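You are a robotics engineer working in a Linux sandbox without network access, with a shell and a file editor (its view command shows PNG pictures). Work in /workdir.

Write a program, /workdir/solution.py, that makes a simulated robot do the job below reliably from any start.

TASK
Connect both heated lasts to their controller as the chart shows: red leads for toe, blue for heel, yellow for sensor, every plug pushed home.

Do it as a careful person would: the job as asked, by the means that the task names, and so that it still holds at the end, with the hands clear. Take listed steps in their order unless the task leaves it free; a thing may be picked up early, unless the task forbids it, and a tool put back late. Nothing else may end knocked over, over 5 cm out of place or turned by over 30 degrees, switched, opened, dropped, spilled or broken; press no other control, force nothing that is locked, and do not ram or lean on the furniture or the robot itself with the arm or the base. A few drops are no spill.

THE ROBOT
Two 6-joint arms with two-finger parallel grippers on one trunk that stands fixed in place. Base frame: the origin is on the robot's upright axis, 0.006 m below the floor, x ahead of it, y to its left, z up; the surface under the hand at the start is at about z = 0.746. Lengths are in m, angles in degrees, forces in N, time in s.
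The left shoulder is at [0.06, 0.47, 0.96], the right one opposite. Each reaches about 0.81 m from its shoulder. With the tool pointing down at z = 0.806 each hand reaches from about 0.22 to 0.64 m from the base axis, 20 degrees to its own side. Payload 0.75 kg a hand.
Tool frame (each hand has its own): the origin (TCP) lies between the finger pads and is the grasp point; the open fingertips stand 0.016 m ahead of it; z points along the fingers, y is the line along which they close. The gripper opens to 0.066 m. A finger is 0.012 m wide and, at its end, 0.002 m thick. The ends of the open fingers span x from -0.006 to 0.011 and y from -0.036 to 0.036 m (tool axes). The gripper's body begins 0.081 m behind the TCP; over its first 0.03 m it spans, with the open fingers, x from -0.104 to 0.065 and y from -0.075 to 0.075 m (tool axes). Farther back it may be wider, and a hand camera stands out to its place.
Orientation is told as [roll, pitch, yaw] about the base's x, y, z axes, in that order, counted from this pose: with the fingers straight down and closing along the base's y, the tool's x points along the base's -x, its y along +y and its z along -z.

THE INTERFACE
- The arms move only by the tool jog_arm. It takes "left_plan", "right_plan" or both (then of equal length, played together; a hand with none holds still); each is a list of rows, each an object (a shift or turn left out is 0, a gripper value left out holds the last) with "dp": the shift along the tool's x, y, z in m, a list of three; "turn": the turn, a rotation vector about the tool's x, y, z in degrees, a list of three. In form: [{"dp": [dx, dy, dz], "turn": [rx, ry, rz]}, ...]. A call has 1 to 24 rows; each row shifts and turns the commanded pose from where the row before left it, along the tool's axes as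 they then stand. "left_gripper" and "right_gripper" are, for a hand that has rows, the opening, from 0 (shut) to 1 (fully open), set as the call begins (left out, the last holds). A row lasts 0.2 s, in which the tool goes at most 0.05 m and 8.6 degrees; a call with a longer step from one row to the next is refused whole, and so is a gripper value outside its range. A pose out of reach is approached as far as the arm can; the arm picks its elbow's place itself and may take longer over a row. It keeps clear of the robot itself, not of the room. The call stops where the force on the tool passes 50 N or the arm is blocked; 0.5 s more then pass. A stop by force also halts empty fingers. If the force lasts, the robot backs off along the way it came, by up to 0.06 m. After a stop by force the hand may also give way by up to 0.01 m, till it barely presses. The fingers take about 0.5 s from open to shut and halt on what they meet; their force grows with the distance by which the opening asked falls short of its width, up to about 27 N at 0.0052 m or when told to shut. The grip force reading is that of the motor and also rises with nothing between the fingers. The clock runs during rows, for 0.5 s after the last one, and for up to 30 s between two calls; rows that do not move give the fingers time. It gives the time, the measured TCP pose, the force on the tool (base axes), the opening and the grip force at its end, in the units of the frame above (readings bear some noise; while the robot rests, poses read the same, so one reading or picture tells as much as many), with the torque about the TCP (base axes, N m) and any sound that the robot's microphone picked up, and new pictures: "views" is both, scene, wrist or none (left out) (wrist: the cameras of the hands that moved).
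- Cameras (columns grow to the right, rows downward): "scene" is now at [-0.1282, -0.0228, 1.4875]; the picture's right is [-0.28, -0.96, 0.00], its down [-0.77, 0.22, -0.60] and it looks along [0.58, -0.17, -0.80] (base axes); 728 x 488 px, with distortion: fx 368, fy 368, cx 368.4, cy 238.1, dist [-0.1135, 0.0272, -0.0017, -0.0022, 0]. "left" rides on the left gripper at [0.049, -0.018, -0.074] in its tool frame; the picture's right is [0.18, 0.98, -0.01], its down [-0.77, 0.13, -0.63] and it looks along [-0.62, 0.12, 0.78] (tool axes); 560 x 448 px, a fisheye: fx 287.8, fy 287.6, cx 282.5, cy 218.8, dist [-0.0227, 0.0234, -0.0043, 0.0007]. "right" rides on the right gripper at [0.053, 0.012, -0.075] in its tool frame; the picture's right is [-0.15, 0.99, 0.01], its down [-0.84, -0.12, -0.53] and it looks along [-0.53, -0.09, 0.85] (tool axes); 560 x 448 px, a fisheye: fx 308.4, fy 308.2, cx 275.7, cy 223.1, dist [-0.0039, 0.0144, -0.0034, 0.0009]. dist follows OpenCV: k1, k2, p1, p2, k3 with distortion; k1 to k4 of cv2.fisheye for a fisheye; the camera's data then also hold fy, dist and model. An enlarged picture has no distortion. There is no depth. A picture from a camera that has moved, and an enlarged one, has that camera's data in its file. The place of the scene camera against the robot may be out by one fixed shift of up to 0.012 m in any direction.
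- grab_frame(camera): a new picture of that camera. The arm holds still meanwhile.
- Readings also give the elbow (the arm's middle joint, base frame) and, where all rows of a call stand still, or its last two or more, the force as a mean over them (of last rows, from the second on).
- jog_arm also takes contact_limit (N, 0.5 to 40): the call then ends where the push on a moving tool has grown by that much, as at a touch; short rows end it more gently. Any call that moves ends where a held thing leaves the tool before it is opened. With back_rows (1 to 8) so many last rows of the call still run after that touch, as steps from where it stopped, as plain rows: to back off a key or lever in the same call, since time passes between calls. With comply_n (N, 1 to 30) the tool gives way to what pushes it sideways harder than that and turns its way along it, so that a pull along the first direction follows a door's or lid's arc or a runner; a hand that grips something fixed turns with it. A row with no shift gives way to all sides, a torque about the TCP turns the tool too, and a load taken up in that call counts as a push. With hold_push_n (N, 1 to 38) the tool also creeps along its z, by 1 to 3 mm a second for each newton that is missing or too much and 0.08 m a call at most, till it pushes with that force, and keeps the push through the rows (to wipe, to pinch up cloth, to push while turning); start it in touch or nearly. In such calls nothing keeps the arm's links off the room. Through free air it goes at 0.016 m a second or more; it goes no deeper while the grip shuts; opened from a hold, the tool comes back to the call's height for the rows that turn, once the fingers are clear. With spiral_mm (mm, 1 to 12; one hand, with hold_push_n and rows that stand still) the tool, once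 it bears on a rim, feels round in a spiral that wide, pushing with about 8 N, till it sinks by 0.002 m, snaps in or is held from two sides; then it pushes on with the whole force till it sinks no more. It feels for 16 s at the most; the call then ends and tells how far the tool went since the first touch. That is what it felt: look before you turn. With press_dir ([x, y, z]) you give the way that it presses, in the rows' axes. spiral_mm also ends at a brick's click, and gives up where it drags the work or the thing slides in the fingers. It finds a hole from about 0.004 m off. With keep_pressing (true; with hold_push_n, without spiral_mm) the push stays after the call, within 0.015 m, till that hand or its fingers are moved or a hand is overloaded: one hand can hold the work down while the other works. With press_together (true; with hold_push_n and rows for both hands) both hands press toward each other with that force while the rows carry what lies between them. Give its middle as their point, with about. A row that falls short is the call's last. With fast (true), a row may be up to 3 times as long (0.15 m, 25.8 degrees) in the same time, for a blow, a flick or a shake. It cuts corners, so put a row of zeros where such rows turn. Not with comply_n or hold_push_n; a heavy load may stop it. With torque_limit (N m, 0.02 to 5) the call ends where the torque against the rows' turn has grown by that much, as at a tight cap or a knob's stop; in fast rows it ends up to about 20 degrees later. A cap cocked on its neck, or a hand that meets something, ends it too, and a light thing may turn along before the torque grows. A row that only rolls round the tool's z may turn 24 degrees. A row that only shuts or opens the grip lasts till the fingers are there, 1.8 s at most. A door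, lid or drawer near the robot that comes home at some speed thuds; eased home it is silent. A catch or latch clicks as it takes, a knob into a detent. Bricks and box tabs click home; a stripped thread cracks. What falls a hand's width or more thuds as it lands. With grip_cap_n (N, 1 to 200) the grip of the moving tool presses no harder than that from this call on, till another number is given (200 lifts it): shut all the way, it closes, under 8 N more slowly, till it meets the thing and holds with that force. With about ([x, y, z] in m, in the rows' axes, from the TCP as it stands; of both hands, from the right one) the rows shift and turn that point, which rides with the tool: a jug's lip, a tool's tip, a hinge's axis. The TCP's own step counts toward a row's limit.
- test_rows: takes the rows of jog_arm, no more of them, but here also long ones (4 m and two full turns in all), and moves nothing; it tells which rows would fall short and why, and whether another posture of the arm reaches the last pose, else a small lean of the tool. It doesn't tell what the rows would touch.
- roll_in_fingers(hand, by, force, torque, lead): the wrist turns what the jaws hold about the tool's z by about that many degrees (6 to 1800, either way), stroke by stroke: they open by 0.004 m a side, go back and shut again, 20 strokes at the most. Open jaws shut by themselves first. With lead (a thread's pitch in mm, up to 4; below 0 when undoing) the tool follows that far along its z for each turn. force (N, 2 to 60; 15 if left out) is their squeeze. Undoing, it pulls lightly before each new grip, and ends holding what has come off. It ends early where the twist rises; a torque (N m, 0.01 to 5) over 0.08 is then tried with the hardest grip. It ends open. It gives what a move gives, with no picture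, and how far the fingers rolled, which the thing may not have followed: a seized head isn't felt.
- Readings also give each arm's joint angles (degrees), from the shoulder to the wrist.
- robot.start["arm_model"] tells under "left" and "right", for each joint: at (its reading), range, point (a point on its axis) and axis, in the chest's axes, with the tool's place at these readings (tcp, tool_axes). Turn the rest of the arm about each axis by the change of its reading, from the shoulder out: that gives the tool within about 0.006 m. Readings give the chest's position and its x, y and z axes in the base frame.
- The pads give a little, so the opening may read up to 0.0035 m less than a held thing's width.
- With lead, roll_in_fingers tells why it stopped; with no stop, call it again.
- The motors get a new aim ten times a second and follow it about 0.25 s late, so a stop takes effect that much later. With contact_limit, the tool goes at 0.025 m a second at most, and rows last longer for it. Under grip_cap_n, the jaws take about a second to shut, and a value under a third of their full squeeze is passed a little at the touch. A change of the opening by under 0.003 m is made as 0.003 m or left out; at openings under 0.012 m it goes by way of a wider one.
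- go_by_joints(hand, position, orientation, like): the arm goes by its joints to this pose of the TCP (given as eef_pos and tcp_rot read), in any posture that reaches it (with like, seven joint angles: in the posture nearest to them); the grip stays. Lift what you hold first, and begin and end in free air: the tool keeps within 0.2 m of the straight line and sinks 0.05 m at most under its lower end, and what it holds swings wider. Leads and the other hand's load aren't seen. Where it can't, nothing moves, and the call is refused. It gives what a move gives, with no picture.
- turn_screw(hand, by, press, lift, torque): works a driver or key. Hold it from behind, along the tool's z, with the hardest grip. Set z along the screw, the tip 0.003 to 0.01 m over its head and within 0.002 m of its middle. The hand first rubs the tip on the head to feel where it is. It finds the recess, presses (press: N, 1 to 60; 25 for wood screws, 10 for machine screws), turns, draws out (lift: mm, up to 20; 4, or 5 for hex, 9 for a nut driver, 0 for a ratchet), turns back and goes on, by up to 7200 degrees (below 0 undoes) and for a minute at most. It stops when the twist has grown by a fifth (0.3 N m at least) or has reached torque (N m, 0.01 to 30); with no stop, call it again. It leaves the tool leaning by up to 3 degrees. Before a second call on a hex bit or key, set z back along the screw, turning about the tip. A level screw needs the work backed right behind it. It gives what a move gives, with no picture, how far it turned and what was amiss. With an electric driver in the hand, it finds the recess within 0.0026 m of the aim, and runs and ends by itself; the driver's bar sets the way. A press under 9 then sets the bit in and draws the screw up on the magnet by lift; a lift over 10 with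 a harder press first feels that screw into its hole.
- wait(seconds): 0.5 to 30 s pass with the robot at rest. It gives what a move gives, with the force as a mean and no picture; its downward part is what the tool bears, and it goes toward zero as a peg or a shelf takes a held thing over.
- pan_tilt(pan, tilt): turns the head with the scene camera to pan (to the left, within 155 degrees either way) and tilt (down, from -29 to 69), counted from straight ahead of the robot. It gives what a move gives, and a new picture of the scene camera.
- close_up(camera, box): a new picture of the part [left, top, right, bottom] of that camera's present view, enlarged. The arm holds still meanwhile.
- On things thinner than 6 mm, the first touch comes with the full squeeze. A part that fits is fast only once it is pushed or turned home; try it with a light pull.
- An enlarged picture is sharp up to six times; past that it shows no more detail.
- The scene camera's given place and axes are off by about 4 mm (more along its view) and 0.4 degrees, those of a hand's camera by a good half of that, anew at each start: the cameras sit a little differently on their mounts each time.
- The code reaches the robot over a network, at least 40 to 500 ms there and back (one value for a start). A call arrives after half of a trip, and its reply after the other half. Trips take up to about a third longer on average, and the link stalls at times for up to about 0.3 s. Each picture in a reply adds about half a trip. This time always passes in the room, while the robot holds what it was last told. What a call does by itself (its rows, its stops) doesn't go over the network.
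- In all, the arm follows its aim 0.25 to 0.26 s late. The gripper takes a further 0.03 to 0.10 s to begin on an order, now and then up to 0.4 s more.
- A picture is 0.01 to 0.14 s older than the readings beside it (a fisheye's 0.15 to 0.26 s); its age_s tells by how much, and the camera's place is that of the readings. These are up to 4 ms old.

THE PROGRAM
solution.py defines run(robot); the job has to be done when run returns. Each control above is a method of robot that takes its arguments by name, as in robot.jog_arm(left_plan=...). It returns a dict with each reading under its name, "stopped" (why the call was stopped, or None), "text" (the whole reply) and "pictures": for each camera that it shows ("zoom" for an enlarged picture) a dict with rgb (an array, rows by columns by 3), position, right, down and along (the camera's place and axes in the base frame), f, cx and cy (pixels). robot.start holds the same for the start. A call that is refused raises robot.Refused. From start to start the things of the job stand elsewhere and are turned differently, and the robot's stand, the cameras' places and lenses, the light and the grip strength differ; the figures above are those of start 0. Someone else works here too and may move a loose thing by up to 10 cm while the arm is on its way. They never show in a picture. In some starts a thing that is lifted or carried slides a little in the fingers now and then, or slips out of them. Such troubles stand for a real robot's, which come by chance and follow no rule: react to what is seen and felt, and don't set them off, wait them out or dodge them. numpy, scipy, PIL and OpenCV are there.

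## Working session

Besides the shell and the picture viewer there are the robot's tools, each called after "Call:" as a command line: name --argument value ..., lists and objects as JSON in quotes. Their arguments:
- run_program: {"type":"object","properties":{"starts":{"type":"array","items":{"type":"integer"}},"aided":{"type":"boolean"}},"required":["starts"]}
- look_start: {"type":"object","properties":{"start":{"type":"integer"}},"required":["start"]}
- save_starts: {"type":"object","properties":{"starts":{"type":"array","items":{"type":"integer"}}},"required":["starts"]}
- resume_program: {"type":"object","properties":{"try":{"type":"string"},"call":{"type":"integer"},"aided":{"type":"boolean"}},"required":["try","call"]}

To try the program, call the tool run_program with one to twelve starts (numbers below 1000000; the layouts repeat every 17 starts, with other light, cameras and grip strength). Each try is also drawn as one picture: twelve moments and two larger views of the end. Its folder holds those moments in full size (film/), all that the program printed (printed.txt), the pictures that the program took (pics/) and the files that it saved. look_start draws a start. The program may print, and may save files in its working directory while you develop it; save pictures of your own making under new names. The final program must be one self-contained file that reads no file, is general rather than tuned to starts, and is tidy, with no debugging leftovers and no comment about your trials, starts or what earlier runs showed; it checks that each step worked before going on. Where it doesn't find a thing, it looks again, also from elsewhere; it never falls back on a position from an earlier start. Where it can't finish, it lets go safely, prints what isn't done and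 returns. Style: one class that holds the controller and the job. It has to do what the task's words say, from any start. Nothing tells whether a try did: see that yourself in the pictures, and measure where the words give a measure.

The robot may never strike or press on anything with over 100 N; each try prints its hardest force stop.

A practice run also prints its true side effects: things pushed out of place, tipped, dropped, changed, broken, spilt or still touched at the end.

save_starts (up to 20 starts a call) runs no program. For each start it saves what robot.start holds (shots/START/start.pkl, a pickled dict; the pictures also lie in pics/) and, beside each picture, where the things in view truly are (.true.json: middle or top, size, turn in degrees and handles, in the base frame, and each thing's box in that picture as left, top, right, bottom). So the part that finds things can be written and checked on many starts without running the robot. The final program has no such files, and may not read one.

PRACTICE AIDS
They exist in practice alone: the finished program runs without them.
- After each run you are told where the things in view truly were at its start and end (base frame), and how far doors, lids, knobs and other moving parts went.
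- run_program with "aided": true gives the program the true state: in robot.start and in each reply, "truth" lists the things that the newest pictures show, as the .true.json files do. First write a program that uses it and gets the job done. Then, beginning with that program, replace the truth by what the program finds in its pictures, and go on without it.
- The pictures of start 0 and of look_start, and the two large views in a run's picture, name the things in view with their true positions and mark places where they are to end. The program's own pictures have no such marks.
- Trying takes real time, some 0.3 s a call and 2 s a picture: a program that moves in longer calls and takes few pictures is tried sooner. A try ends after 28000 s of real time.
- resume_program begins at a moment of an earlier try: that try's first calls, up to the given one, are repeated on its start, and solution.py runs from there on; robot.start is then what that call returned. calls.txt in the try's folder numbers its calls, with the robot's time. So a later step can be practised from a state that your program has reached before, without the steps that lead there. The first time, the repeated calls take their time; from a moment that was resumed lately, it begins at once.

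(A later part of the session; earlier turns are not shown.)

```bash
cd /workdir && sed -n 272,615p job.py
```

```text
        for socket in self.filled:
            views = [(pic, inverse(camera_pose(pic)) @ self.socket_pose(socket)) for pic in pics]
            pic, plug = min(views, key=lambda v: abs(project(v[0], v[1][:3, 3])[0] - v[0]["rgb"].shape[1] / 2))
            out = standoff(pic, COLOURS[socket % 3], plug, self.scale)
            if out is not None and socket not in bare:
                seen[socket] = out
            elif out is None and socket in bare & self.home:
                self.home.remove(socket)
                self.sounds["pop"] -= 1
        moved = sorted(self.home, key=lambda socket: self.filled[socket] - seen.get(socket, 1))
        self.home = set(moved[max(self.sounds.pop("pop", 0), 0):])
        self.filled = {n: seen.get(n, out) for n, out in self.filled.items() if n in seen or n in self.home}
        self.reach_costs = {}

    def survey(self, thorough):
        """The leads as they lie now; if thorough, the hands also look where the head cannot."""
        pics = self.bench_pictures()
        self.check_sockets(pics)
        view = top_view(pics, [camera_pose(pic) for pic in pics], self.bench + BODY[2] * self.scale,
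                        (0.14, -0.68), (0.72, 0.62))
        plugs = {colour: self.loose_plugs(view, colour) for colour in COLOURS}
        leads = self.join_ends(view, plugs)
        if thorough:
            self.search(plugs, [lead.course[-1] for lead in leads if not lead.ends[1].seen])
            leads = self.join_ends(view, plugs)
        self.clutter = other_things(view, leads, self.bench, self.panel)
        return leads

    def search(self, plugs, hints):
        """Adds the plugs that the hands' cameras find, first where the cables lead and then along the bench."""
        for along in [apply(inverse(self.panel), hint)[1] for hint in hints] + [0.35, 0.1, -0.1, -0.35]:
            if sum(map(len, plugs.values())) + len(self.filled) >= 12:
                return
            x, y, _ = apply(self.panel, [-0.2, along, 0])
            hand = HANDS[int(y < 0)]
            tool = pose([np.clip(x, 0.27, 0.42), y, self.bench + 0.19], turn(1, 0.45) @ FINGERS_DOWN)
            if np.isfinite(self.posture_cost(hand, tool)):
                with contextlib.suppress(*self.setbacks):
                    self.travel(hand, tool, FULL_OPENING)
                view = self.hand_view(hand, tool[:3, 3], 0.2)
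                for colour, known in plugs.items():
                    known += [plug for plug in self.loose_plugs(view, colour)
                              if all(np.linalg.norm((plug - other)[:3, 3]) > 0.018 for other in known)]
                self.withdraw(hand)

    def join_ends(self, view, plugs):
        """Pairs loose plugs and filled sockets into leads by following the cables; a hidden end is guessed."""
        leads, eye = [], view["position"]
        for k, colour in enumerate(COLOURS):
            ends = [SimpleNamespace(plug=plug, socket=None, seen=True, start=cable_start(plug, self.scale))
                    for plug in plugs[colour]]
            for socket in set(self.filled) & set(range(k, 12, 3)):
                plug = self.socket_pose(socket)
                shown = pose(eye + (plug[:3, 3] - eye) * view["f"] / 1000 / (eye[2] - plug[2, 3]), plug[:3, :3])
                ends.append(SimpleNamespace(plug=plug, socket=socket, seen=True, start=cable_start(shown, self.scale)))
            for pair, trace in pair_ends(view, colour, ends):
                course = lift_course(trace, pair, eye, self.bench)
                shown = sample(cable_map(view, colour), project(view, apply(inverse(camera_pose(view)), course)))
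                if len(pair) == 1:
                    guess = pose(course[-1], turn(2, np.angle(trace[-1] - trace[-8]))) @ pose([0.022, 0, 0.0025])
                    pair.append(SimpleNamespace(plug=guess, socket=None, seen=False))
                leads.append(SimpleNamespace(colour=colour, ends=pair, course=course,
                                             shown=ndimage.uniform_filter1d(shown, 5) > 0.6))
        return leads

    # ------------------------------------------------------------ planning

    def posture_cost(self, hand, tool, opening=OPENING, give=0.0):
        """How awkward a pose of the tool is; infinite if it is out of reach or touches something."""
        spare = spare_reach(self.true_shoulder(hand), apply(tool, [0, 0, -HAND]))
        if spare + give < 0.003:
            return np.inf
        points = apply(tool, hand_points(opening))
        room = min(self.clearance(points[:-FINGER_POINTS]), self.clearance(points[-FINGER_POINTS:]) + 0.004)
        q = np.degrees(self.joints_for(hand, tool))
        twisted = max(abs(q[3]), abs(q[5]))
        if (room + give < 0.005 or points[:-FINGER_POINTS, 2].min() + 2 * give < self.bench + 0.018
                or twisted > 168 + 2000 * give or not 10 < q[4] < 122):
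            return np.inf
        return (max(1 - spare / 0.02, 0) ** 2 * 2 + max(1 - room / 0.015, 0) * 1.5
                + max(twisted - 155, 0) / 10 + max(22 - q[4], 0) / 12)

    def best_roll(self, hand, socket, held, give=0.0):
        """The cost and the roll about the pin with which a plug held so is best put in."""
        lever = self.row[socket] - apply(inverse(self.panel), self.arms[hand].shoulder)[1]
        options = []
        for roll in np.sign(lever) * np.radians([0, 10, 20, 28, 35, 42]):
            tool = self.socket_pose(socket) @ pose(axes=turn(0, roll)) @ inverse(held)
            cost = max(self.posture_cost(hand, pose(-self.panel[:3, 0] * back) @ tool, 0.016, give)
                       for back in (0.002, 0.045))
            options.append((cost + (roll / 0.6) ** 2 + 4 * max(abs(lever) - 0.35, 0), roll))
        return min(options)

    def crowding(self, tool, things):
        """The cost of what the hand would touch or, worse, catch between its fingers."""
        things = things[things[:, 2] > apply(tool, hand_points(OPENING))[:, 2].min()]
        local = apply(inverse(tool), things[:, :3])
        depth = np.clip(FINGERTIP - local[:, 2], 0, None)
        aside = np.maximum(np.abs(local[:, 0]) - 0.006 - 0.3 * depth, local[:, 2] - FINGERTIP)
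        beyond = np.abs(local[:, 1]) - OPENING / 2
        touched = np.minimum(np.maximum(aside, beyond - 0.002 - 0.32 * depth), box_clearance(local[:, None], PALM))
        costs = np.maximum(things[:, 3] * ease(1 - touched / 0.004), 7 * ease(1 - np.maximum(aside, beyond) / 0.004))
        return np.max(costs, initial=0)

    def grasp_cost(self, hand, tool, things):
        cost = self.posture_cost(hand, tool)
        if np.isfinite(cost):
            cost = max(cost, self.posture_cost(hand, pose(0.03 * way_up(tool)) @ tool)) + self.crowding(tool, things)
        return cost

    def repeats(self, kind, handle):
        """The cost of trying a kind of step at a place where it has been tried before."""
        return 3 * sum(step.kind == kind and np.linalg.norm((step.handle - handle)[:3, 3]) < 0.015
                       for step in self.tried)

    def tries(self, kind, socket):
        return sum(step.kind == kind and step.socket == socket for step in self.tried)

    def plan_direct(self, plug, socket, things, ways=((0, 0.0015), (-10, 0.0005), (10, 0.0005), (0, 0.0055))):
        """The cheapest hand and grasp that take a plug from where it lies straight into its socket."""
        best = SimpleNamespace(cost=np.inf)
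        for hand, lean in itertools.product(HANDS, (15, 20, 25, 30, 35, 40, 44)):
            if (hand, lean, socket) not in self.reach_costs:
                held = inverse(grip_pose(np.radians(lean), 0, 0.0015, self.scale))
                self.reach_costs[hand, lean, socket] = self.best_roll(hand, socket, held)[0] + ((lean - 32) / 20) ** 2
            for roll, above in ways:
                cost = self.reach_costs[hand, lean, socket] + abs(roll) / 10 + 1.2 * (above > 0.002)
                if cost < best.cost:
                    grasp = grip_pose(*np.radians([lean, roll]), above, self.scale)
                    cost += sum(step.socket == socket and np.allclose(step.grasp, grasp) for step in self.tried)
                    cost += self.grasp_cost(hand, plug @ grasp, things)
                    if cost < best.cost:
                        best = SimpleNamespace(cost=cost, hand=hand, handle=plug, grasp=grasp)
        return best

    def any_grasps(self, handle, things, rolls, heights):
        """Per hand and way round, the cheapest grasp of a plug or cable, and that grasp unrolled."""
        grasps = {}
        for hand, flip, lean, roll, above in itertools.product(HANDS, (0, np.pi), (-15, 0, 15, 30, 42), rolls, heights):
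            cost = (roll / 25) ** 2 + 60 * above + flip / 6 + abs(lean - 15) / 80
            least = grasps.get((hand, flip), (np.inf,))[0]
            if cost < least and (roll == 0 or above < 0.002):
                grasp, unrolled = (pose(axes=turn(2, flip)) @ grip_pose(*np.radians([lean, r]), above, self.scale)
                                   for r in (roll, 0))
                cost += self.grasp_cost(hand, handle @ grasp, things)
                if cost < least:
                    grasps[hand, flip] = (cost, hand, grasp, unrolled)
        return list(grasps.values())

    def astray(self, point, socket):
        """The cost of leaving a plug far from its socket or among the other last's leads."""
        y, goal = apply(inverse(self.panel), point)[1], self.row[socket]
        return 8 * max(abs(y - goal) - 0.08, 0) + 20 * max(-y * np.sign(goal), 0)

    def overboard(self, course, shift, socket):
        """The cost of moving a free lead's end by so much that its stiff cable may push the other off the bench."""
        before, after = (np.maximum([BENCH_FRONT + 0.03 - x, -y - BENCH_SIDE], 0)
                         for x, y, _ in apply(inverse(self.panel), [course[-1], course[-1] + shift]))
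        return 0 if partner(socket) in self.filled else 60 * np.maximum(after - before, 0).sum()

    def free_spots(self, near, things):
        """Places on the bench round a point, each with the cost of what lies there."""
        middle = apply(inverse(self.panel), near)[1]
        for x, y in itertools.product((-0.09, -0.125, -0.16, -0.2), middle + np.arange(-0.24, 0.25, 0.04)):
            spot = apply(self.panel, [x, y, (BODY[2] - SOCKET_HEIGHT) * self.scale])
            if abs(y) < BENCH_SIDE - 0.06:
                gaps = np.linalg.norm(things[:, :2] - spot[:2], axis=1)
                yield spot, np.max(things[:, 3] * (2 - gaps / 0.02), initial=0) + 4 * np.linalg.norm(spot - near)

    def plan_transfer(self, handle, grasps, places, best):
        """The cheapest of these grasps and places, unless the best plan so far is cheaper."""
        for (first, hand, grasp, unrolled), (second, place) in itertools.product(grasps, places):
            if first + second < best.cost:
                swing = self.joints_for(hand, place @ unrolled) - self.joints_for(hand, handle @ grasp)
                cost = first + second + self.posture_cost(hand, place @ unrolled) + 0.3 * swing[5] ** 2
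                if cost < best.cost:
                    best = SimpleNamespace(cost=cost, hand=hand, handle=handle, grasp=grasp, place=place)
        return best

    def plan_shift(self, plug, course, socket, things):
        """A grasp and a free place from which an awkwardly lying plug can then be taken properly."""
        places = []
        for (spot, cost), veer in itertools.product(self.free_spots(plug[:3, 3], things), (0, -0.8, 0.8)):
            outward, span = spot - course[len(course) // 2], np.linalg.norm(spot - course[-1])
            place = pose(spot, turn(2, np.arctan2(outward[1], outward[0]) + veer))
            if partner(socket) not in self.filled or span < CABLE - 0.03:
                cost += (1.5 + 0.5 * abs(veer) + 10 * max(0.17 - span, 0) + self.astray(spot, socket)
                         + self.overboard(course, spot - plug[:3, 3], socket))
                places.append((cost + self.plan_direct(place, socket, things, [(0, 0.0015)]).cost, place))
        grasps = self.any_grasps(plug, things, (0, -12, 12, -22, 22, -32, 32), (0.001, 0.0055))
        return self.plan_transfer(plug, grasps, places, SimpleNamespace(cost=np.inf))

    def plan_drag(self, plug, course, shown, socket, things):
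        """A grasp of the cable and a place to pull it to, for a plug that cannot be taken where it lies."""
        best = SimpleNamespace(cost=np.inf)
        things = things[cdist(things[:, :3], course).min(1) > 1e-6]
        flat = np.flatnonzero(shown & (course[:, 2] < self.bench + 0.007))
        snags = (cdist(course[:, :2], things[:, :2]).min(1, initial=1) < 0.005) & (partner(socket) in self.filled)
        for n in flat[(flat >= 5) & (flat < len(course) - 12)][:36:5]:
            ahead, tail = course[n - 3] - course[n + 3], np.linalg.norm(plug[:3, 3] - course[n])
            handle = pose([*course[n, :2], self.bench + BODY[2] * self.scale], turn(2, np.arctan2(ahead[1], ahead[0])))
            grasps, places = self.any_grasps(handle, things, [0], [-0.001]), []
            for spot, cost in self.free_spots(course[n], things) if grasps else ():
                trail = plug[:3, 3] - spot
                slack = (len(course) - n) * TRACE_STEP - np.linalg.norm(spot - course[-1])
                if np.linalg.norm(trail) > tail + 0.035 and (partner(socket) not in self.filled or slack > 0.025):
                    place = pose(spot, turn(2, np.arctan2(trail[1], trail[0])))
                    dragged = place @ pose([tail, 0, 0])
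                    cost += (2.5 + self.repeats("drag", handle) + 8 * tail + self.astray(dragged[:3, 3], socket)
                             + 15 * abs((inverse(self.panel) @ dragged)[0, 3] + 0.13) + 3 * snags[n:-12].any()
                             + self.overboard(course, spot - course[n], socket))
                    if cost < best.cost:
                        then = self.plan_direct(dragged, socket, things, [(0, 0.0015)])
                        places.append((cost + min(then.cost, 4) / 2, place))
            best = self.plan_transfer(handle, grasps, places, best)
        return best

    def plan_regrip(self, socket):
        """A grasp of a plug that is in its socket."""
        out, plans = self.filled.pop(socket), []
        plug = self.socket_pose(socket) @ pose([-out, 0, 0], turn(0, self.rolls[socket]))
        for hand, lean in itertools.product(HANDS, (20, 25, 30, 35, 40, 44)):
            grasp = grip_pose(np.radians(lean), 0, 0.0015, self.scale)
            cost = self.posture_cost(hand, plug @ grasp, give=0.003) + ((lean - 32) / 20) ** 2
            plans.append(SimpleNamespace(cost=cost + np.linalg.norm(plug[:3, 3] - self.arms[hand].shoulder), hand=hand,
                                         handle=plug, grasp=grasp, kind="press", socket=socket))
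        self.filled[socket] = out
        return min(plans, key=lambda plan: plan.cost)

    def trailing_ways(self, step, socket, things):
        """Ways of the tool that lift a held lead and trail it down toward a socket, each with its cost."""
        near = [-0.19, self.row[socket] + 0.27 * np.sign(socket - partner(socket)), 0]
        for (spot, cost), share in itertools.product(self.free_spots(apply(self.panel, near), things), (0.8, 0.4, 0)):
            x, y, z = apply(inverse(self.panel), spot)
            dx, dy = -0.14 - x, self.row[socket] - y
            way = [self.panel @ pose([x + t * dx, y + t * dy, z + height], turn(2, share * np.arctan2(dy, dx)))
                   @ step.grasp for t, height in ((0.5, 0.17), (0.2, CABLE + 0.05), (0.6, 0.25), (0.95, 0.11))]
            cost += 20 * np.hypot(x - near[0], y - near[1]) + 5 * (0.8 - share)
            yield (cost + sum(self.posture_cost(step.hand, tool) for tool in way)) / 3, way

    def plan_lift(self, socket, things):
        """A grasp of a begun lead's first plug, and a way that lifts the lead and ends at one of its two sockets."""
        first = partner(socket)
        if first not in self.filled or self.tries("lift", first) + self.tries("lift", socket) >= MOST_LIFTS:
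            return SimpleNamespace(cost=np.inf)
        step = self.plan_regrip(first)
        goals = {first: 0, socket: self.best_roll(step.hand, socket, inverse(step.grasp))[0] / 3}
        cost, step.way, step.socket = min(((cost + extra, way, goal) for goal, extra in goals.items()
                                           for cost, way in self.trailing_ways(step, goal, things)),
                                          key=lambda option: option[0])
        step.cost += cost + max(10 - 2.5 * self.tries("drag", socket), 4) + self.repeats("lift", step.handle)
        step.source = first
        return step

    def sockets_for(self, lead, leads):
        """Each loose end of a lead with the socket that the chart gives it."""
        def left_of(item):
            return apply(inverse(self.panel), item)[..., 1].mean()

        loose = sorted((end for end in lead.ends if end.socket is None), key=lambda end: -left_of(end.plug[:3, 3]))
        filled = [end.socket for end in lead.ends if end.socket is not None]
        if filled:
            return [(end, partner(filled[0])) for end in loose if partner(filled[0]) not in self.filled]
        k = COLOURS.index(lead.colour)
        free = [(n, n + 3) for n in (k, k + 6) if not {n, n + 3} & set(self.filled)]
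        others = [left_of(other.course) for other in leads if other.colour == lead.colour and other is not lead]
        return list(zip(loose, free[0 if left_of(lead.course) > np.mean(others or [0]) else -1])) if free else []

    def waiting_ends(self, leads):
        """The loose ends with their sockets, each with a delay for moving it and a further one for plugging it in.

        A begun lead comes first, then the one nearest the sockets. A socket waits while another
        plug lies under it, since that plug could no longer be reached. A lead's far end waits
        while its near end lies close to the sockets, since the cable would push that one closer.
        """
        places = [(end, apply(inverse(self.panel), end.plug[:3, 3]))
                  for lead in leads for end in lead.ends if end.socket is None and end.seen]
        under = [(end, y) for end, (x, y, _) in places if x > -0.07]
        for lead in leads:
            depths = np.minimum(-apply(inverse(self.panel), lead.course)[:, 0], 0.15)
            nearest = min(0.15, *(-apply(inverse(self.panel), end.plug[:3, 3])[0] for end in lead.ends))
            begun = any(end.socket is not None for end in lead.ends)
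            close = [end for end in lead.ends if any(other is end for other, _ in under)]
            for end, socket in self.sockets_for(lead, leads):
                delay = 50 * (nearest + depths.mean()) + 0.7 * (3 <= socket < 9) + 4 * (not lead.ends[1].seen)
                delay = (-6 if begun else delay) + 1.5 * self.attempts[socket]
                wait = 24 * any(other is not end and abs(y - self.row[socket]) < 0.07 for other, y in under)
                if not any(other is end for other in close):
                    delay, wait = delay + max(wait, 8 * len(close)), 0
                if self.attempts[socket] < MOST_ATTEMPTS:
                    yield delay, wait, lead, end, socket

    def choose(self, leads):
        """The next step: press a plug that is not home, else the cheapest move of a loose end."""
        for socket in set(self.filled) - self.home:
            if self.tries("press", socket) < MOST_PRESSES:
                return self.plan_regrip(socket)
        best, least = None, np.inf
        for delay, wait, lead, end, socket in sorted(self.waiting_ends(leads), key=lambda option: option[0]):
            things = np.concatenate([self.clutter] + [lead_points(other, end) for other in leads])
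            order = slice(None, None, 1 if end is lead.ends[0] else -1)
            course, shown = lead.course[order], lead.shown[order]
            planners = (("direct", 0, lambda: self.plan_direct(end.plug, socket, things)),
                        ("shift", 2.5, lambda: self.plan_shift(end.plug, course, socket, things)),
                        ("drag", 4, lambda: self.plan_drag(end.plug, course, shown, socket, things)),
                        ("lift", 4, lambda: self.plan_lift(socket, things)))
            for kind, floor, planner in planners if end.seen else planners[2:]:
                handicap = delay + wait * (kind == "direct") + self.repeats(kind, end.plug)
                if handicap + floor < least:
                    step = planner()
                    if handicap + step.cost < least:
                        step.kind, step.socket = kind, step.socket if kind == "lift" else socket
                        best, least = step, handicap + step.cost
        return best

    # ------------------------------------------------------------ handling the leads

    def sight_plug(self, step, plug, reach):
        """Measures a plug anew with the hand's camera."""
        camera, colour = self.camera(step.hand), COLOURS[step.socket % 3]
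        pic = self.look_at(step.hand, apply(inverse(self.tool(step.hand)), plug[:3, 3]))
        best, most = None, 0.4
        for yaw, roll in np.radians([(0, 0), (-18, 0), (18, 0), (0, -30), (0, 30)]):
            guess = inverse(camera) @ plug @ pose(axes=turn(2, yaw) @ turn(0, roll))
            guess = seek_plug(pic, colour, guess, self.scale, reach)
            found, share = fit_plug(pic, colour, guess, self.scale, [0.006, 0.006, 0.006, 0.25, 0.1, 0.12])
            if share > most:
                best, most = camera @ found, share
            if most > 0.75:
                break
        if best is None:
            raise RuntimeError("the plug is not where it was")
        return best

    def sight_held(self, step):
        """Measures how the plug sits in the fingers; gives the picture and what plug and finger hide in it."""
        hand, colour = step.hand, COLOURS[step.socket % 3]
        arm, mount, opening = self.arms[hand], self.mount(hand), self.state[f"{hand}_opening"]
        if not self.holds_plug(hand):
            raise RuntimeError("the plug is not in the fingers")
        pic = self.look_at(hand, arm.held[:3, 3])
        finger = near_finger(pic, mount, opening + PAD_GIVE)
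        hidden = mask(pic, [finger], 8)
        best, most = None, 0.4
```

```bash
cd /workdir && cat lead.py arm.py
```

```text
# ---------------------------------------------------------------- leads on the bench

def top_view(pics, cameras, level, low, high):
    """Joins pictures taken from one place into a view from above of the plane z = level, 1 mm a pixel."""
    eye = cameras[0][:3, 3]
    view = {"position": eye, "right": [0, -1, 0], "down": [-1, 0, 0], "along": [0, 0, -1],
            "f": (eye[2] - level) * 1000, "cx": (high[1] - eye[1]) * 1000, "cy": (high[0] - eye[0]) * 1000}
    rows, columns = (int((high[k] - low[k]) * 250) for k in (0, 1))
    v, u = np.mgrid[:rows, :columns] * 0.004 + 0.0015
    points = np.stack([high[0] - v, high[1] - u, np.full(u.shape, level)], -1)
    joined, total = {name: 0 for name in COLOURS + ("light",)}, 0
    for pic, camera in zip(pics, cameras):
        pixels = project(pic, apply(inverse(camera), points)).astype(np.float32)
        pixels = cv2.resize(np.clip(pixels, -5000, 5000), None, fx=4, fy=4)
        size = np.float32(pic["rgb"].shape[1::-1]) - 1
        weight = np.clip(np.minimum(pixels, size - pixels).min(-1), 0, 60) ** 2
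        total = total + weight
        for name in joined:
            joined[name] = joined[name] + weight * cv2.remap(layers(pic)[name], pixels, None, cv2.INTER_LINEAR)
    view["layers"] = {name: layer / np.maximum(total, 1e-6) for name, layer in joined.items()}
    return view


def cable_map(view, colour):
    """How much each pixel of a top view looks like a cable of that colour, from 0 to 1."""
    tint = np.maximum(layers(view)[colour], 0)
    ridge = tint - cv2.GaussianBlur(tint, (0, 0), 4)
    return np.clip(ridge / 0.15, 0, 1) * np.clip((tint - 0.15) / 0.3, 0, 1)


def find_plugs(view, colour, level, scale, allowed):
    """Plugs that lie on the bench in a top view, as poses, the likeliest first."""
    camera = camera_pose(view)
    tint = np.clip((layers(view)[colour] - 0.15) / 0.25, 0, 1)
    light = layers(view)["light"]
    dark = np.clip(1.5 - 2 * light / (cv2.morphologyEx(light, cv2.MORPH_CLOSE, np.ones((15, 15))) + 0.02), 0, 1)
    dark = cv2.GaussianBlur(dark * (1 - 0.7 * tint), (0, 0), 1)
    cable = cv2.dilate(cable_map(view, colour), np.ones((3, 3)))
    spots = np.argwhere(cv2.blur(tint, (10, 10))[::2, ::2] > 0.65)[:, ::-1] * 2
    if not len(spots):
        return []
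    places = on_plane(camera, rays(view, spots), 2, level)
    keep = allowed(places)
    spots, places = spots[keep], places[keep]
    yaws = np.radians(np.arange(0, 360, 6))

    def mean(image, along, across):
        offsets = np.add.outer(along, 1j * np.array(across)).ravel() * scale * np.exp(1j * yaws)[:, None]
        u = np.clip(spots[:, 0, None, None] - np.round(offsets.imag).astype(int), 0, image.shape[1] - 1)
        v = np.clip(spots[:, 1, None, None] - np.round(offsets.real).astype(int), 0, image.shape[0] - 1)
        return image[v, u].mean(2)

    body = mean(tint, [-11, -4, 4, 11], [-5, 0, 5]) - 0.5 * mean(tint, [-22, 22], [-9, 9])
    score = (np.maximum(body, 0) ** 2 * (0.2 + mean(dark, [-21, -19, -17], [-1.5, 1.5]))
             * (0.2 + mean(cable, np.arange(-43, -26, 4), [0])))
    found = []
    while len(score) and score.max() > 0.45:
        k, n = np.unravel_index(np.argmax(score), score.shape)
        weight = np.maximum(score - 0.88 * score[k, n], 0) * (np.cos(yaws - yaws[n]) > 0.9)
        weight[np.linalg.norm(places - places[k], axis=1) > 0.008] = 0
        yaw = np.angle(weight.sum(0) @ np.exp(1j * yaws))
        found.append(pose(np.average(places, 0, weight.sum(1)), turn(2, yaw)))
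        score[np.all(np.abs(apply(inverse(found[-1]), places)) < [0.022, 0.011, 1], axis=1)] = 0
    return found


def cable_start(plug, scale):
    """Where the cable leaves a plug and the way it heads there, as complex numbers x + iy."""
    return complex(*apply(plug, [-(BODY[0] + BOOT_LENGTH) * scale, 0, 0])[:2]), -complex(*unit(plug[:2, 0]))


def trace_cable(view, support, start, way):
    """Beam search along a cable; each step holds its places, headings, costs and parents."""
    origin = complex(view["position"][0] + view["cy"] / 1000, view["position"][1] + view["cx"] / 1000)
    bends = np.radians([0, -5, 5, -11, 11, -20, 20, -40, 40])
    places = start + 1j * way * np.arange(-4, 5) * 0.001
    steps = [(places, np.full(9, way), np.arange(-4, 5) ** 2 * 0.1, None)]
    for _ in range(int(1.2 * CABLE / TRACE_STEP)):
        places, ways, costs, _ = steps[-1]
        ways = (ways[:, None] * np.exp(1j * bends)).ravel()
        places = np.repeat(places, len(bends)) + TRACE_STEP * ways
        pixels = (origin - places) * 1000
        costs = (costs[:, None] + np.minimum(5 * bends ** 2, 1.6)).ravel()
        costs += 1 - sample(support, np.c_[pixels.imag, pixels.real], 0.4)
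        cells = (np.round(pixels.real / 2) * 2000 + np.round(pixels.imag / 2)) * 100 + np.round(np.angle(ways) * 7)
        order = np.argsort(costs)
        best = order[np.sort(np.unique(cells[order], return_index=True)[1])[:700]]
        steps.append((places[best], ways[best], costs[best], best // len(bends)))
    return steps


def cable_course(steps, end=None):
    """The cheapest traced course, to a given cable end if there is one, and its cost per step."""
    def costs(n):
        places, ways, cost, _ = steps[n]
        if end is None:
            return cost
        return cost + np.abs(places - end[0]) / 0.002 + 3 * np.abs(ways + end[1]) ** 2

    whole = int(CABLE / TRACE_STEP)
    last = whole if end is None else min(range(int(0.8 * whole), len(steps)), key=lambda n: costs(n).min())
    k = np.argmin(costs(last))
    cost, course = costs(last)[k] / last, []
    for places, _, _, parents in steps[last:0:-1]:
        course.append(places[k])
        k = parents[k]
    return np.array(course[::-1]), cost


def partner(socket):
    """The socket that the chart joins to this one."""
    return socket + 3 if socket % 6 < 3 else socket - 3


def pair_ends(view, colour, ends):
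    """Groups cable ends of one colour into leads, each with its cable's course in the top view."""
    covered = np.maximum.reduce([layers(view)[other] for other in COLOURS]) > 0.3
    covered[int(view["cy"] + (view["position"][0] - DECK_SHADOW) * 1000):] = True
    support = np.maximum(cable_map(view, colour), 0.45 * covered)
    traces = [trace_cable(view, support, *end.start) for end in ends]
    links = []
    for i, j in itertools.permutations(range(len(ends)), 2):
        course, cost = cable_course(traces[i], ends[j].start)
        if None not in (ends[i].socket, ends[j].socket):
            cost = -1 if ends[i].socket == partner(ends[j].socket) else 1
        links.append((cost, i, j, course))
    pairs, singles, free = [], {}, set(range(len(ends)))
    for i, end in enumerate(ends):
        course, cost = cable_course(traces[i])
        if cost < 0.6 or end.socket is not None:
            singles[i] = ([end], course)
    for cost, i, j, course in sorted(links, key=lambda link: link[0]):
        too_many = len(pairs) + len(free & set(singles)) > 2 and {i, j} <= set(singles)
        if cost < (0.9 if too_many else 0.55) and {i, j} <= free:
            free -= {i, j}
            pairs.append(([ends[i], ends[j]], course))
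    for i in sorted(free & set(singles)):
        shared = [np.mean(np.abs(singles[i][1][:, None] - course).min(1) < 0.004) for _, course in pairs]
        if max(shared, default=0) < 0.6 or ends[i].socket is not None:
            pairs.append(singles[i])
    return pairs


def lift_course(course, ends, eye, bench):
    """Points on top of a cable, from its course in the top view; it rises toward a filled socket."""
    along = np.arange(len(course)) * TRACE_STEP
    rise = np.zeros(len(course))
    for end, distance in zip(ends, (along, along[::-1])):
        if end.socket is not None:
            rise = np.maximum(rise, (SOCKET_HEIGHT - 0.002) * ease(1 - distance / 0.14))
    points = np.c_[course.real, course.imag, np.full(len(course), bench + BODY[2])]
    return points + (eye - points) * ((rise - 0.0025) / (eye[2] - bench))[:, None]


def seek_cable(pic, colour, camera, handle, eye):
    """The shift from where a cable seemed, from the eye, to lie on the bench to where a close picture shows it.

    Its place and its width in the picture tell how high it stands along that line of sight.
    """
    sight = eye - handle[:3, 3]
    rise, aside = np.mgrid[0:0.05:0.002, -0.012:0.0121:0.0005].reshape(2, -1)
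    shifts = np.outer(rise, sight / sight[2]) + np.outer(aside, handle[:3, 1])
    piece = apply(handle, [[x, 0, CABLE_RADIUS - BODY[2]] for x in (-0.002, 0, 0.002)])
    points = apply(inverse(camera), piece + shifts[:, None])
    across = CABLE_RADIUS * unit(np.cross(points, handle[:3, 0] @ camera[:3, :3]))
    tint = np.clip(layers(pic)[colour] / 0.2 - 0.5, 0, 1)
    inside, beside = (np.mean([sample(tint, project(pic, points + k * across)) for k in ks], (0, 2))
                      for ks in ((-0.8, 0, 0.8), (-1.3, 1.3)))
    best = np.argmax(inside - beside / 2 - 25 * np.abs(aside) - 2 * rise)
    return shifts[best] if inside[best] - beside[best] / 2 > 0.55 else None


def lead_points(lead, taken):
    """Points on top of a lead, each with the cost of touching it, but for the end that is to be taken."""
    course = lead.course
    if any(end is taken for end in lead.ends):
        course = course[25:] if taken is lead.ends[0] else course[:-25]
    top = np.array([[x, y, 1] for x in (-1, -0.5, 0, 0.5, 1) for y in (-1, 1)] + [[-1.5, 0, 0.5], [1.7, 0, 0.4]]) * BODY
    plugs = [apply(end.plug, top) for end in lead.ends if end is not taken and end.seen]
    return np.concatenate([np.insert(course, 3, 1.5, 1)] + [np.insert(points, 3, 3, 1) for points in plugs])


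def other_things(view, leads, bench, panel):
    """Points on the coloured things that belong to no lead, each with the cost of touching it."""
    tint = np.maximum.reduce([layers(view)[colour] for colour in COLOURS]).astype(np.float32)
    blobs = cv2.morphologyEx(tint, cv2.MORPH_TOPHAT, np.ones((41, 41))) > 0.25
    blobs = cv2.morphologyEx(blobs.astype(np.uint8), cv2.MORPH_OPEN, np.ones((9, 9)))
    spots = np.argwhere(blobs[::4, ::4])[:, ::-1] * 4
    if not len(spots):
        return np.zeros((0, 4))
    points = on_plane(camera_pose(view), rays(view, spots), 2, bench + 0.012)
    local = apply(inverse(panel), points)
    points = points[(local[:, 0] > BENCH_FRONT) & ((local[:, 0] < -0.015) | (local[:, 1] > 0.45))]
    for end in (end for lead in leads for end in lead.ends if end.seen):
        points = points[np.any(np.abs(apply(inverse(end.plug), points)) > [0.023, 0.019, 1], axis=1)]
    return np.insert(np.r_[points, points + [0, 0, 0.014]], 3, 4.5, 1)


# ---------------------------------------------------------------- arms

def forward(shoulder, q):
    """The tool's pose and the arm's Jacobian at six joint angles."""
    waist = turn(2, q[0])
    elbow = shoulder + waist @ turn(1, q[1]) @ UPPER_ARM
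    forearm = waist @ turn(1, q[1] + q[2] - np.pi / 2)
    wrist = elbow + forearm[:, 0] * FOREARM
    bent = forearm @ turn(0, q[3]) @ turn(1, q[4])
    tcp = wrist + bent[:, 0] * HAND
    axes = np.array([waist[:, 2], waist[:, 1], waist[:, 1], forearm[:, 0], bent[:, 1], bent[:, 0]])
    levers = tcp - np.array([shoulder, shoulder, elbow, wrist, wrist, wrist])
    return pose(tcp, bent @ turn(0, q[5]) @ turn(1, np.pi / 2)), np.c_[np.cross(axes, levers), axes].T


def backward(shoulder, tool):
    """The joint angles for a pose of the tool, elbow up."""
    wrist = tool[:3, 3] - HAND * tool[:3, 2] - shoulder
    upper, crook = np.linalg.norm(UPPER_ARM), np.arctan2(UPPER_ARM[0], UPPER_ARM[2])
    span = np.clip(np.linalg.norm(wrist), 0.05, upper + FOREARM - 1e-4)
    waist = np.arctan2(wrist[1], wrist[0])
    lean = (np.arctan2(np.hypot(*wrist[:2]), wrist[2]) - crook
            - np.arccos((upper ** 2 + span ** 2 - FOREARM ** 2) / (2 * upper * span)))
    elbow = np.pi + crook - np.arccos((upper ** 2 + FOREARM ** 2 - span ** 2) / (2 * upper * FOREARM))
    m = (turn(2, waist) @ turn(1, lean + elbow - np.pi / 2)).T @ tool[:3, :3] @ turn(1, -np.pi / 2)
    return np.array([waist, lean, elbow, np.arctan2(m[1, 0], -m[2, 0]), np.arccos(np.clip(m[0, 0], -1, 1)),
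                     np.arctan2(m[0, 1], m[0, 2])])


def true_tool(shoulder, q, errors):
    """Where the tool truly is when the joints read q."""
    return forward(shoulder + errors[:3], q + errors[3:9] + errors[9:15] * forward(shoulder, q)[1][2])[0]


def row_count(start, end):
    """How many rows at full speed lie between two poses."""
    step = untwist(inverse(start) @ end)
    return max(np.linalg.norm(step[:3]) / 0.03, np.linalg.norm(step[3:]) / np.radians(7))


def spare_reach(shoulder, wrists):
    """How much farther the wrist could go from these places."""
    out, up = np.linalg.norm((wrists - shoulder)[..., :2], axis=-1), (wrists - shoulder)[..., 2]
    lowest_elbow = turn(1, MOST_LEAN) @ UPPER_ARM
    leaning = (out > lowest_elbow[0]) & (up * lowest_elbow[0] < out * lowest_elbow[2])
    spare = np.where(leaning, FOREARM - np.hypot(out - lowest_elbow[0], up - lowest_elbow[2]), 1)
    return np.minimum(np.minimum(spare, 0.602 - np.hypot(out, up)), out - 0.12)


@functools.cache
def hand_points(opening):
    """Points on the surface of the hand, in the tool's frame."""
    def block(xs, ys, zs):
        return np.stack(np.meshgrid(xs, ys, zs), -1).reshape(-1, 3)

    parts = [block([-0.034, 0, 0.034], np.linspace(-0.075, 0.075, 7), [-0.086, -0.108]),
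             block([0.045, 0.066], [-0.028, 0, 0.028], [-0.067, -0.085]),
             block([-0.06, -0.085, -0.112], [-0.022, 0.022], [-0.103, -0.14]),
             block([-0.035, 0.035], [-0.035, 0.035], [-0.14, -0.2])]
    for t in np.linspace(0, 1, 6):
        wide, out = 0.005 + 0.023 * t, opening / 2 + 0.002 + 0.021 * t
        parts.append(block([-wide, 0, wide], [-out, out], [FINGERTIP - 0.066 * t]))
    return np.concatenate(parts)


def near_finger(pic, mount, opening):
    """The corners, in a hand camera's picture, of the finger that hides one side of a held plug."""
    side = np.sign(mount[1, 3])
    corners = [[x, side * (opening / 2 + y + out), z] for x, y, z in FINGER_EDGE for out in (0, 0.02)]
    return project(pic, apply(inverse(mount), corners))


def grip_pose(lean, roll, above, scale):
    """The tool's pose in a lying plug's frame.

    The fingers lean toward the pin, the hand is rolled about the plug, and the lowest corner
    of the open fingertips is that far above the plug's underside.
    """
    axes = turn(0, roll) @ turn(1, -lean) @ FINGERS_DOWN
    drop = np.abs(axes[2, :2]) @ [0.006, OPENING / 2 + 0.002]
    return pose([0.002, 0, above + drop - BODY[2] * scale] - axes[:, 2] * FINGERTIP, axes)


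def way_up(tool):
    """The most nearly upright direction that runs between the fingers."""
    return unit([0, 0, 1] - tool[2, 1] * tool[:3, 1])


def way_out(tool):
    """The direction, back and up, in which the open fingers leave a plug."""
    return unit(0.8 * way_up(tool) - tool[:3, 2])


def squared(plug):
    """A plug's pose (tool frame) once flat pads have closed on it, and the angle by which it is rolled from that."""
    axis, across = unit(plug[:3, 0] * [1, 0, 1]), np.array([0, np.sign(plug[1, 1]), 0])
    up = np.cross(axis, across)
    return pose(plug[:3, 3] * [1, 0, 1], np.c_[axis, across, up]), np.arctan2(plug[:3, 1] @ up, plug[:3, 1] @ across)


def box_clearance(points, boxes):
    """The least distance of points from boxes given by two corners; below zero inside one."""
    beyond = np.maximum(boxes[:, 0] - points[..., None, :], points[..., None, :] - boxes[:, 1])
    return (np.linalg.norm(np.maximum(beyond, 0), axis=-1) + np.minimum(beyond.max(-1), 0)).min((-1, -2))


def ease(t):
    t = np.clip(t, 0, 1)
    return t * t * (3 - 2 * t)


# How far along and how far aside the tool is at even steps of an arc.
PROGRESS = ease(np.linspace(-0.095, 1.095, 31))
BULGE = ease(np.linspace(0, 3.33, 31)) * ease(np.linspace(3.33, 0, 31))


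def arcs(shoulder, start, goal):
    """Ways of the tool between two poses that bulge by various shifts and never flip the wrist."""
    first, last = backward(shoulder, start), backward(shoulder, goal)
    even = first + np.outer(PROGRESS, last - first)
    line = [pose(start[:3, 3] + s * (goal - start)[:3, 3], forward(shoulder, q)[0][:3, :3])
            for s, q in zip(PROGRESS, even)]
    for x, z in itertools.product(np.arange(-0.12, 0.07, 0.02), np.arange(0, 0.19, 0.02)):
        shift = np.array([x, 0, z])
        tools = np.array([pose(b * shift) @ tool for b, tool in zip(BULGE, line)])
        spare = spare_reach(shoulder, tools[:, :3, 3] - HAND * tools[:, :3, 2])
        qs = np.array([backward(shoulder, tool) for tool in tools])
        if np.abs(np.diff(qs, axis=0)).max() > 0.6 or qs[:, 4].min() < 0.14 or np.abs(qs).max() > 3:
            tools = np.array([forward(shoulder, q)[0] for q in np.c_[qs[:, :3], even[:, 3:]]])
        yield SimpleNamespace(shift=shift, tools=tools, spare=spare)
```

```bash
cd /workdir && cat dev.py an23.py && sed -n 1,70p vis.py
```

```text
# ---- dev hooks
import pickle,sys,time,traceback
from PIL import Image
np.set_printoptions(precision=1,suppress=True,linewidth=220)
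CALLS=[0];NN=[0];T0=time.time()
def log(*a):
    with open('log.txt','a') as f: print('%4d'%CALLS[0],*a,file=f)
def save(im,tag=''):
    NN[0]+=1;Image.fromarray(im).save('d%04d_%s.jpg'%(CALLS[0],tag),quality=88)
def draw_plug(p,plug,sc,colour,im=None):
    im=p['rgb'].copy() if im is None else im
    for pts,pix in plug_outlines(p,plug,sc):
        m,_=spread(pts,pix,50)
        for x in project(p,apply(plug,m)):
            if abs(x).max()<3000: cv2.circle(im,tuple(np.round(x).astype(int).tolist()),1,(0,255,0),-1)
    x=np.clip(project(p,apply(plug,[(BODY[0]+PIN[colour])*sc,0,0])),-3000,3000)
    cv2.drawMarker(im,tuple(np.round(x).astype(int).tolist()),(255,255,255),cv2.MARKER_CROSS,9)
    return im
def draw_rings(p,C,row,sc,im=None):
    im=p['rgb'].copy() if im is None else im
    for u in row:
        for r in (RING_OUTER,RING_INNER,0.0002):
            for x in project(p,apply(inverse(C),circle(30)*r*sc+[0,u,0])):
                if abs(x).max()<3000: cv2.circle(im,tuple(np.round(x).astype(int).tolist()),1,(255,0,255),-1)
    return im
def draw_view(V,leads,clutter=()):
    L=V['layers']
    im=np.clip(L['light'],0,1)[...,None]*[70,70,70]+np.clip(L['red'],0,1)[...,None]*[350,0,0]+np.clip(L['blue'],0,1)[...,None]*[0,100,350]+np.clip(L['yellow'],0,1)[...,None]*[250,250,0]
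    im=np.ascontiguousarray(np.clip(im,0,255).astype(np.uint8));Ci=inverse(camera_pose(V))
    px=lambda x:tuple(np.round(project(V,apply(Ci,x))).astype(int).tolist())
    for l in leads:
        for x in l.course[::2]: cv2.circle(im,px(x),1,(255,255,255) if l.ends[1].seen else (255,0,255),-1)
        for e in l.ends: cv2.arrowedLine(im,px(e.plug[:3,3]),px(apply(e.plug,[.03,0,0])),(0,255,0),1,tipLength=.3)
    for x in clutter[:len(clutter)//2]: cv2.circle(im,px(x[:3]),0,(0,255,255),-1)
    return im
class Spy:
    def __init__(s,r): s.r=r;s.start=r.start;s.Refused=r.Refused;s.pic=None
    def __getattr__(s,n):
        def f(**k):
            o=getattr(s.r,n)(**k);CALLS[0]+=1
            if o.get('pictures'): s.pic=list(o['pictures'].values())[0]
            x=[l for l in o['text'].split('\n') if not l.startswith(('left','right','chest','head p','clock','truth','stops so'))]
            if n in('jog_arm','go_by_joints','wait') and (x or o['stopped']): log('   !!',n,o['stopped'],x)
            return o
        return f
LAST={}
def spyfn(name):
    f=globals()[name]
    def g(*a,**k):
        r=f(*a,**k);LAST.setdefault(name,[]).append(r);del LAST[name][:-8];return r
    globals()[name]=g
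for n in ('fit_plug','fit_rings','top_view'): spyfn(n)
def mm(T): d=untwist(T);return '%s %s'%(d[:3]*1e3,np.degrees(d[3:]))
def shares(): return [round(float(r[1]),2) for r in LAST.pop('fit_plug',[])]
RESUME=None;STEPS=[99]
class Done(BaseException): pass
class Dev(Wiring):
    def __init__(s,r):
        if not RESUME: return super().__init__(r)
        super().__init__(SimpleNamespace(start=pickle.load(open('/workdir/shots/0/start.pkl','rb')),Refused=r.Refused));s.robot,s.state=r,r.start
    def prepare(s):
        if not RESUME: return super().prepare()
        d=pickle.load(open('/workdir/runs/%s/s%04d.pkl'%RESUME,'rb'));CALLS[0]=RESUME[1]
        for p in d['lenses'].values(): p['rgb']=np.zeros(p['rgb'],np.uint8)
        for h in HANDS: s.arms[h].__dict__.update(d['arms'][h].__dict__)
        del d['arms'],d['reach_costs'];s.__dict__.update(d)
        if not s.rolls: s.rolls={n:0 for n in s.home};s.filled={n:0 for n in s.home}
    def calibrate(s,h):
        super().calibrate(h);e=s.arms[h].errors
        log('CAL',h,e[:3]*1e3,np.degrees(e[3:9]),np.degrees(e[10:14]),e[15:18]*1e3,np.degrees(e[18:]),[int((r[1]>.4).sum()) for r in LAST.pop('fit_rings')],'panel',mm(s.panel),round(s.scale,3))
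    def dump(s):
        pickle.dump({k:v for k,v in s.__dict__.items() if k not in('robot','state','lenses','setbacks')}|{'lenses':{k:{a:(b if a!='rgb' else b.shape) for a,b in p.items() if a!='layers'} for k,p in s.lenses.items()}},open('s%04d.pkl'%CALLS[0],'wb'))
    def survey(s,th):
        s.dump();n=len(LAST.pop('top_view',[]))
        L=super().survey(th);save(draw_view(LAST['top_view'][0],L,s.clutter),'top')
        log('SURVEY',th,'home',sorted(s.home),sorted(set(s.filled)-s.home) or '',[l.colour[0]+''.join('?o'[e.seen] if e.socket is None else '#' for e in l.ends) for l in L],'t=%d'%(time.time()-T0));return L
    def choose(s,L):
        STEPS[0]-=1
        if STEPS[0]<0: raise Done
        st=super().choose(L)
        if st: log('STEP',st.hand,COLOURS[st.socket%3],st.socket,'cost %.1f'%st.cost,'at',mm(inverse(s.panel)@st.handle),'grasp',Rotation.from_matrix(st.grasp[:3,:3]@FINGERS_DOWN).as_euler('yxz',degrees=True),'z%.0f'%(st.grasp[2,3]*1e3),'' if st.kind=='direct' else 'SHIFT-'+st.kind+' '+(mm(inverse(s.panel)@st.place) if hasattr(st,'place') else mm(inverse(s.panel)@st.way[1]@inverse(st.grasp)) if st.kind=='lift' else ''))
        return st
    def follow(s,h,poses,*a,**k):
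        super().follow(h,poses,*a,**k)
        if VERB: log('   mv',(s.tool(h)-poses[-1])[:3,3]*1e3,np.round(s.state[h+'_force']))
    def sight_plug(s,st,plug,*a):
        h=st.hand;c=COLOURS[st.socket%3]
        try: r=super().sight_plug(st,plug,*a)
        except RuntimeError: save(draw_plug(s.robot.pic,inverse(s.camera(h))@plug,s.scale,c),'noplug');log('  noplug',shares());raise
        save(draw_plug(s.robot.pic,inverse(s.camera(h))@r,s.scale,c),'plug');log('  plug',shares(),mm(inverse(plug)@r));return r
    def sight_held(s,st):
        h=st.hand;c=COLOURS[st.socket%3];b=s.arms[h].held
        try: r=super().sight_held(st)
        except RuntimeError: save(draw_plug(s.robot.pic,inverse(s.mount(h))@b,s.scale,c),'noheld');log('  noheld',shares());raise
        if LAST.pop('new',0): save(draw_plug(r[0],inverse(s.mount(h))@s.arms[h].held@pose(axes=turn(0,s.arms[h].cant)),s.scale,c),'held')
        log('  held',shares(),mm(inverse(b)@s.arms[h].held),'c%.0f'%np.degrees(s.arms[h].cant),s.state[h+'_opening'],s.state[h+'_grasp_force']);return r
    def grip(s,h,o):
        super().grip(h,o)
        if o<.005: LAST['new']=1;log('  grip',s.state[h+'_opening'],s.state[h+'_grasp_force'])
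    def sight_socket(s,st,mouth,near):
        r=super().sight_socket(st,mouth,near);h=st.hand;p=s.robot.pic
        save(draw_rings(p,inverse(r)@s.camera(h),[0],s.scale,draw_plug(p,inverse(s.mount(h))@s.arms[h].held,s.scale,COLOURS[st.socket%3])),'ring')
        LAST['off']=lambda:(inverse(r)@s.tool(h)@s.arms[h].held@pose([(BODY[0]+PIN[COLOURS[st.socket%3]])*s.scale,0,0]))[:3,3]
        log('  ring %.2f'%LAST['fit_rings'][-1][1][st.socket],(inverse(mouth)@r)[:3,3]*1e3,'plug',mm(inverse(r)@s.tool(h)@s.arms[h].held));return r
    def push_home(s,st,*a):
        h=st.hand
        if st.kind=='press': LAST['off']=lambda:(inverse(s.socket_pose(st.socket))@s.tool(h)@s.arms[h].held)[:3,3]
        LAST['tr']=[];o=LAST['off']()
        r=super().push_home(st,*a);log('  PUSH',r,o*1e3,' '.join(LAST['tr']),'end',LAST['off']()*1e3);return r
    def push(s,h,f,*a):
        try: super().push(h,f,*a)
        finally:
            LAST['tr'].append('%d:%s'%(round(np.linalg.norm(f)),LAST['off']()*1e3))
            log('   f',round(np.linalg.norm(f)),np.round(s.state[h+'_force']@s.panel[:3,:3]),np.array(s.state[h+'_wrist_torque']@s.panel[:3,:3]),'rot',np.degrees(Rotation.from_matrix(s.tool(h)[:3,:3]@a[1].T).as_rotvec()@s.panel[:3,:3]),'off',LAST['off']()*1e3)
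    def lift_lead(s,st):
        h=st.hand;LAST['tr']=[];LAST['off']=lambda:(inverse(s.socket_pose(st.socket))@s.tool(h)@s.arms[h].held)[:3,3]
        try: super().lift_lead(st)
        finally: log('  PULL',' '.join(LAST['tr']))
    def shed(s,h):
        c=CALLS[0];super().shed(h)
        if CALLS[0]-c>2: log('  !! SHED',CALLS[0]-c)
    def recover(s,*a):
        log('  SETBACK',sys.exc_info()[1]);super().recover(*a)
VERB=True
def run(robot):
    d=Dev(Spy(robot))
    try: d.work()
    except Done: pass
    except Exception: log(traceback.format_exc());print('CRASH')
    finally: log('END',len(d.home),'missing',sorted(set(range(12))-d.home),'steps',len(d.tried),'t=%d'%(time.time()-T0))
_sc=seek_cable
def seek_cable(pic,*a):
    r=_sc(pic,*a);save(pic['rgb'],'cable');log('  cable',None if r is None else r*1e3);return r
# fingertip vs neighbouring cable, and whether that lead then moved
from hs import *
from multiprocessing import Pool
def one(d):
    Z=zooms(d);S=[]
    for l in open(d+'/log.txt'):
        if ' STEP ' in l or ' END ' in l: S.append(l)
    cs=sorted(int(f[-8:-4]) for f in glob.glob(d+'/s0*.pkl'));V=[]
    for l in S:
        c=max(x for x in cs if x<=int(l.split()[0])-3);w=state(d,c);pics=[load(Z[c+k]) for k in (1,2,3)]
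        w.bench_pictures=lambda:pics;L=w.survey(False);V.append((l,[(x.colour,x.course,[e.socket for e in x.ends],[e.plug for e in x.ends]) for x in L],w.clutter))
    w=state(d,99999);return d,V,w.tried,w.bench,w.panel,w.scale
if __name__=='__main__':
    with Pool(4) as p: R=p.map(one,sorted(glob.glob('runs/023_*')+glob.glob('runs/027_*')+glob.glob('runs/034_*')+glob.glob('runs/041_*')))
    pickle.dump(R,open('v/surveys.pkl','wb'))
"""Connects two heated lasts to their controller with six colour-coded leads.

The head camera finds the row of sockets and follows each cable from plug to plug. Each hand first
learns on the sockets how its readings are off. Then, one plug at a time and with a new look before
each step, a hand homes in on the plug, measures how it sits in the fingers, guides its pin to the
socket by sight and pushes until it is heard to snap in. A plug that lies awkwardly is first laid
down elsewhere or drawn out by its cable.

Poses are 4 x 4 matrices; lengths are in metres.
"""
import collections
import contextlib
import functools
import itertools
from types import SimpleNamespace

import cv2
import numpy as np
from scipy import ndimage
from scipy.spatial.distance import cdist
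from scipy.spatial.transform import Rotation

# The sockets are numbered from left to right: four groups, each with toe, heel and sensor.
COLOURS = ("red", "blue", "yellow")
GROUPS = ("left last", "controller's left side", "controller's right side", "right last")

# Nominal sizes of the equipment; those of sockets and plugs are multiplied by one measured scale.
PITCH = 0.046
SOCKET_HEIGHT = 0.040
RING_OUTER, RING_INNER = 0.0125, 0.00725
UNIT_SPACING = 0.29
BODY = np.array([0.0135, 0.007, 0.007])
BODY_ROUND = 0.0025
BOOT_LENGTH, BOOT_WIDE, BOOT_NARROW = 0.009, 0.0046, 0.00325
PIN = {"red": 0.0093, "blue": 0.0093, "yellow": 0.0135}
CABLE, CABLE_RADIUS = 0.305, 0.0023
TRACE_STEP = 0.004

# The arms and hands.
HANDS = ("left", "right")
UPPER_ARM = np.array([0.05955, 0, 0.3])
FOREARM, HAND, FINGERTIP, FULL_OPENING, PAD_GIVE = 0.3, 0.1998, 0.016, 0.066, 0.0006
FINGER_EDGE = ((0.011, 0.0007, 0.01), (-0.003, 0.0028, -0.037))
FINGER_POINTS = 36
PALM = np.array([[[-0.034, -0.075, -0.11], [0.034, 0.075, -0.086]], [[0.03, -0.028, -0.09], [0.066, 0.028, -0.066]]])
FINGERS_DOWN = np.diag([-1.0, 1, -1])
MOST_LEAN = np.radians(69.5)

# How the joints trail their aims: N m a radian, sag a metre of lever, friction, and the waist's limit.
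STIFFNESS = np.array([75, 220, 200, 60, 37, 10.4])
SAG = np.radians([0, 2.3, 1.4, 3.5, 4, 0])
STICTION = np.radians([0.25, 0.76, 0.45, 0, 0, 0])
MOST_LAG = np.radians(6.9)

# How far off the shoulder's place, the joints' zeros, their sag and the camera's mount may be.
ERROR_WIDTHS = np.r_[[0.01] * 3, np.radians([1.5, 1.5, 1.5, 3, 3, 3, 1, 1.5, 1.5, 4, 4, 1]), [0.002] * 3, [0.004] * 3]

# How the hands work.
PARKED = {"left": (0.3, 0.5, 1.06), "right": (0.3, -0.5, 1.06)}
OPENING, SHUT = 0.026, 0.001
MOST_SKEW = np.radians(12)
MOST_ATTEMPTS, MOST_PRESSES, MOST_LIFTS = 18, 7, 3

# What the hands keep clear of: the robot's own deck (base frame) and the equipment (panel frame).
DECK = np.array([[[-1, -1, 0], [0.182, 1, 0.835]]])
UNITS = np.array([[[0, -0.158, -1], [0.13, 0.158, 0.085]],
                  [[0, -0.425, -1], [0.11, 0.425, 0.057]],
                  [[0.01, 0.17, -1], [0.1, 0.425, 0.15]],
                  [[0.01, -0.425, -1], [0.1, -0.17, 0.15]],
                  [[0.13, -0.23, -1], [0.4, 1, 0.4]]])
```

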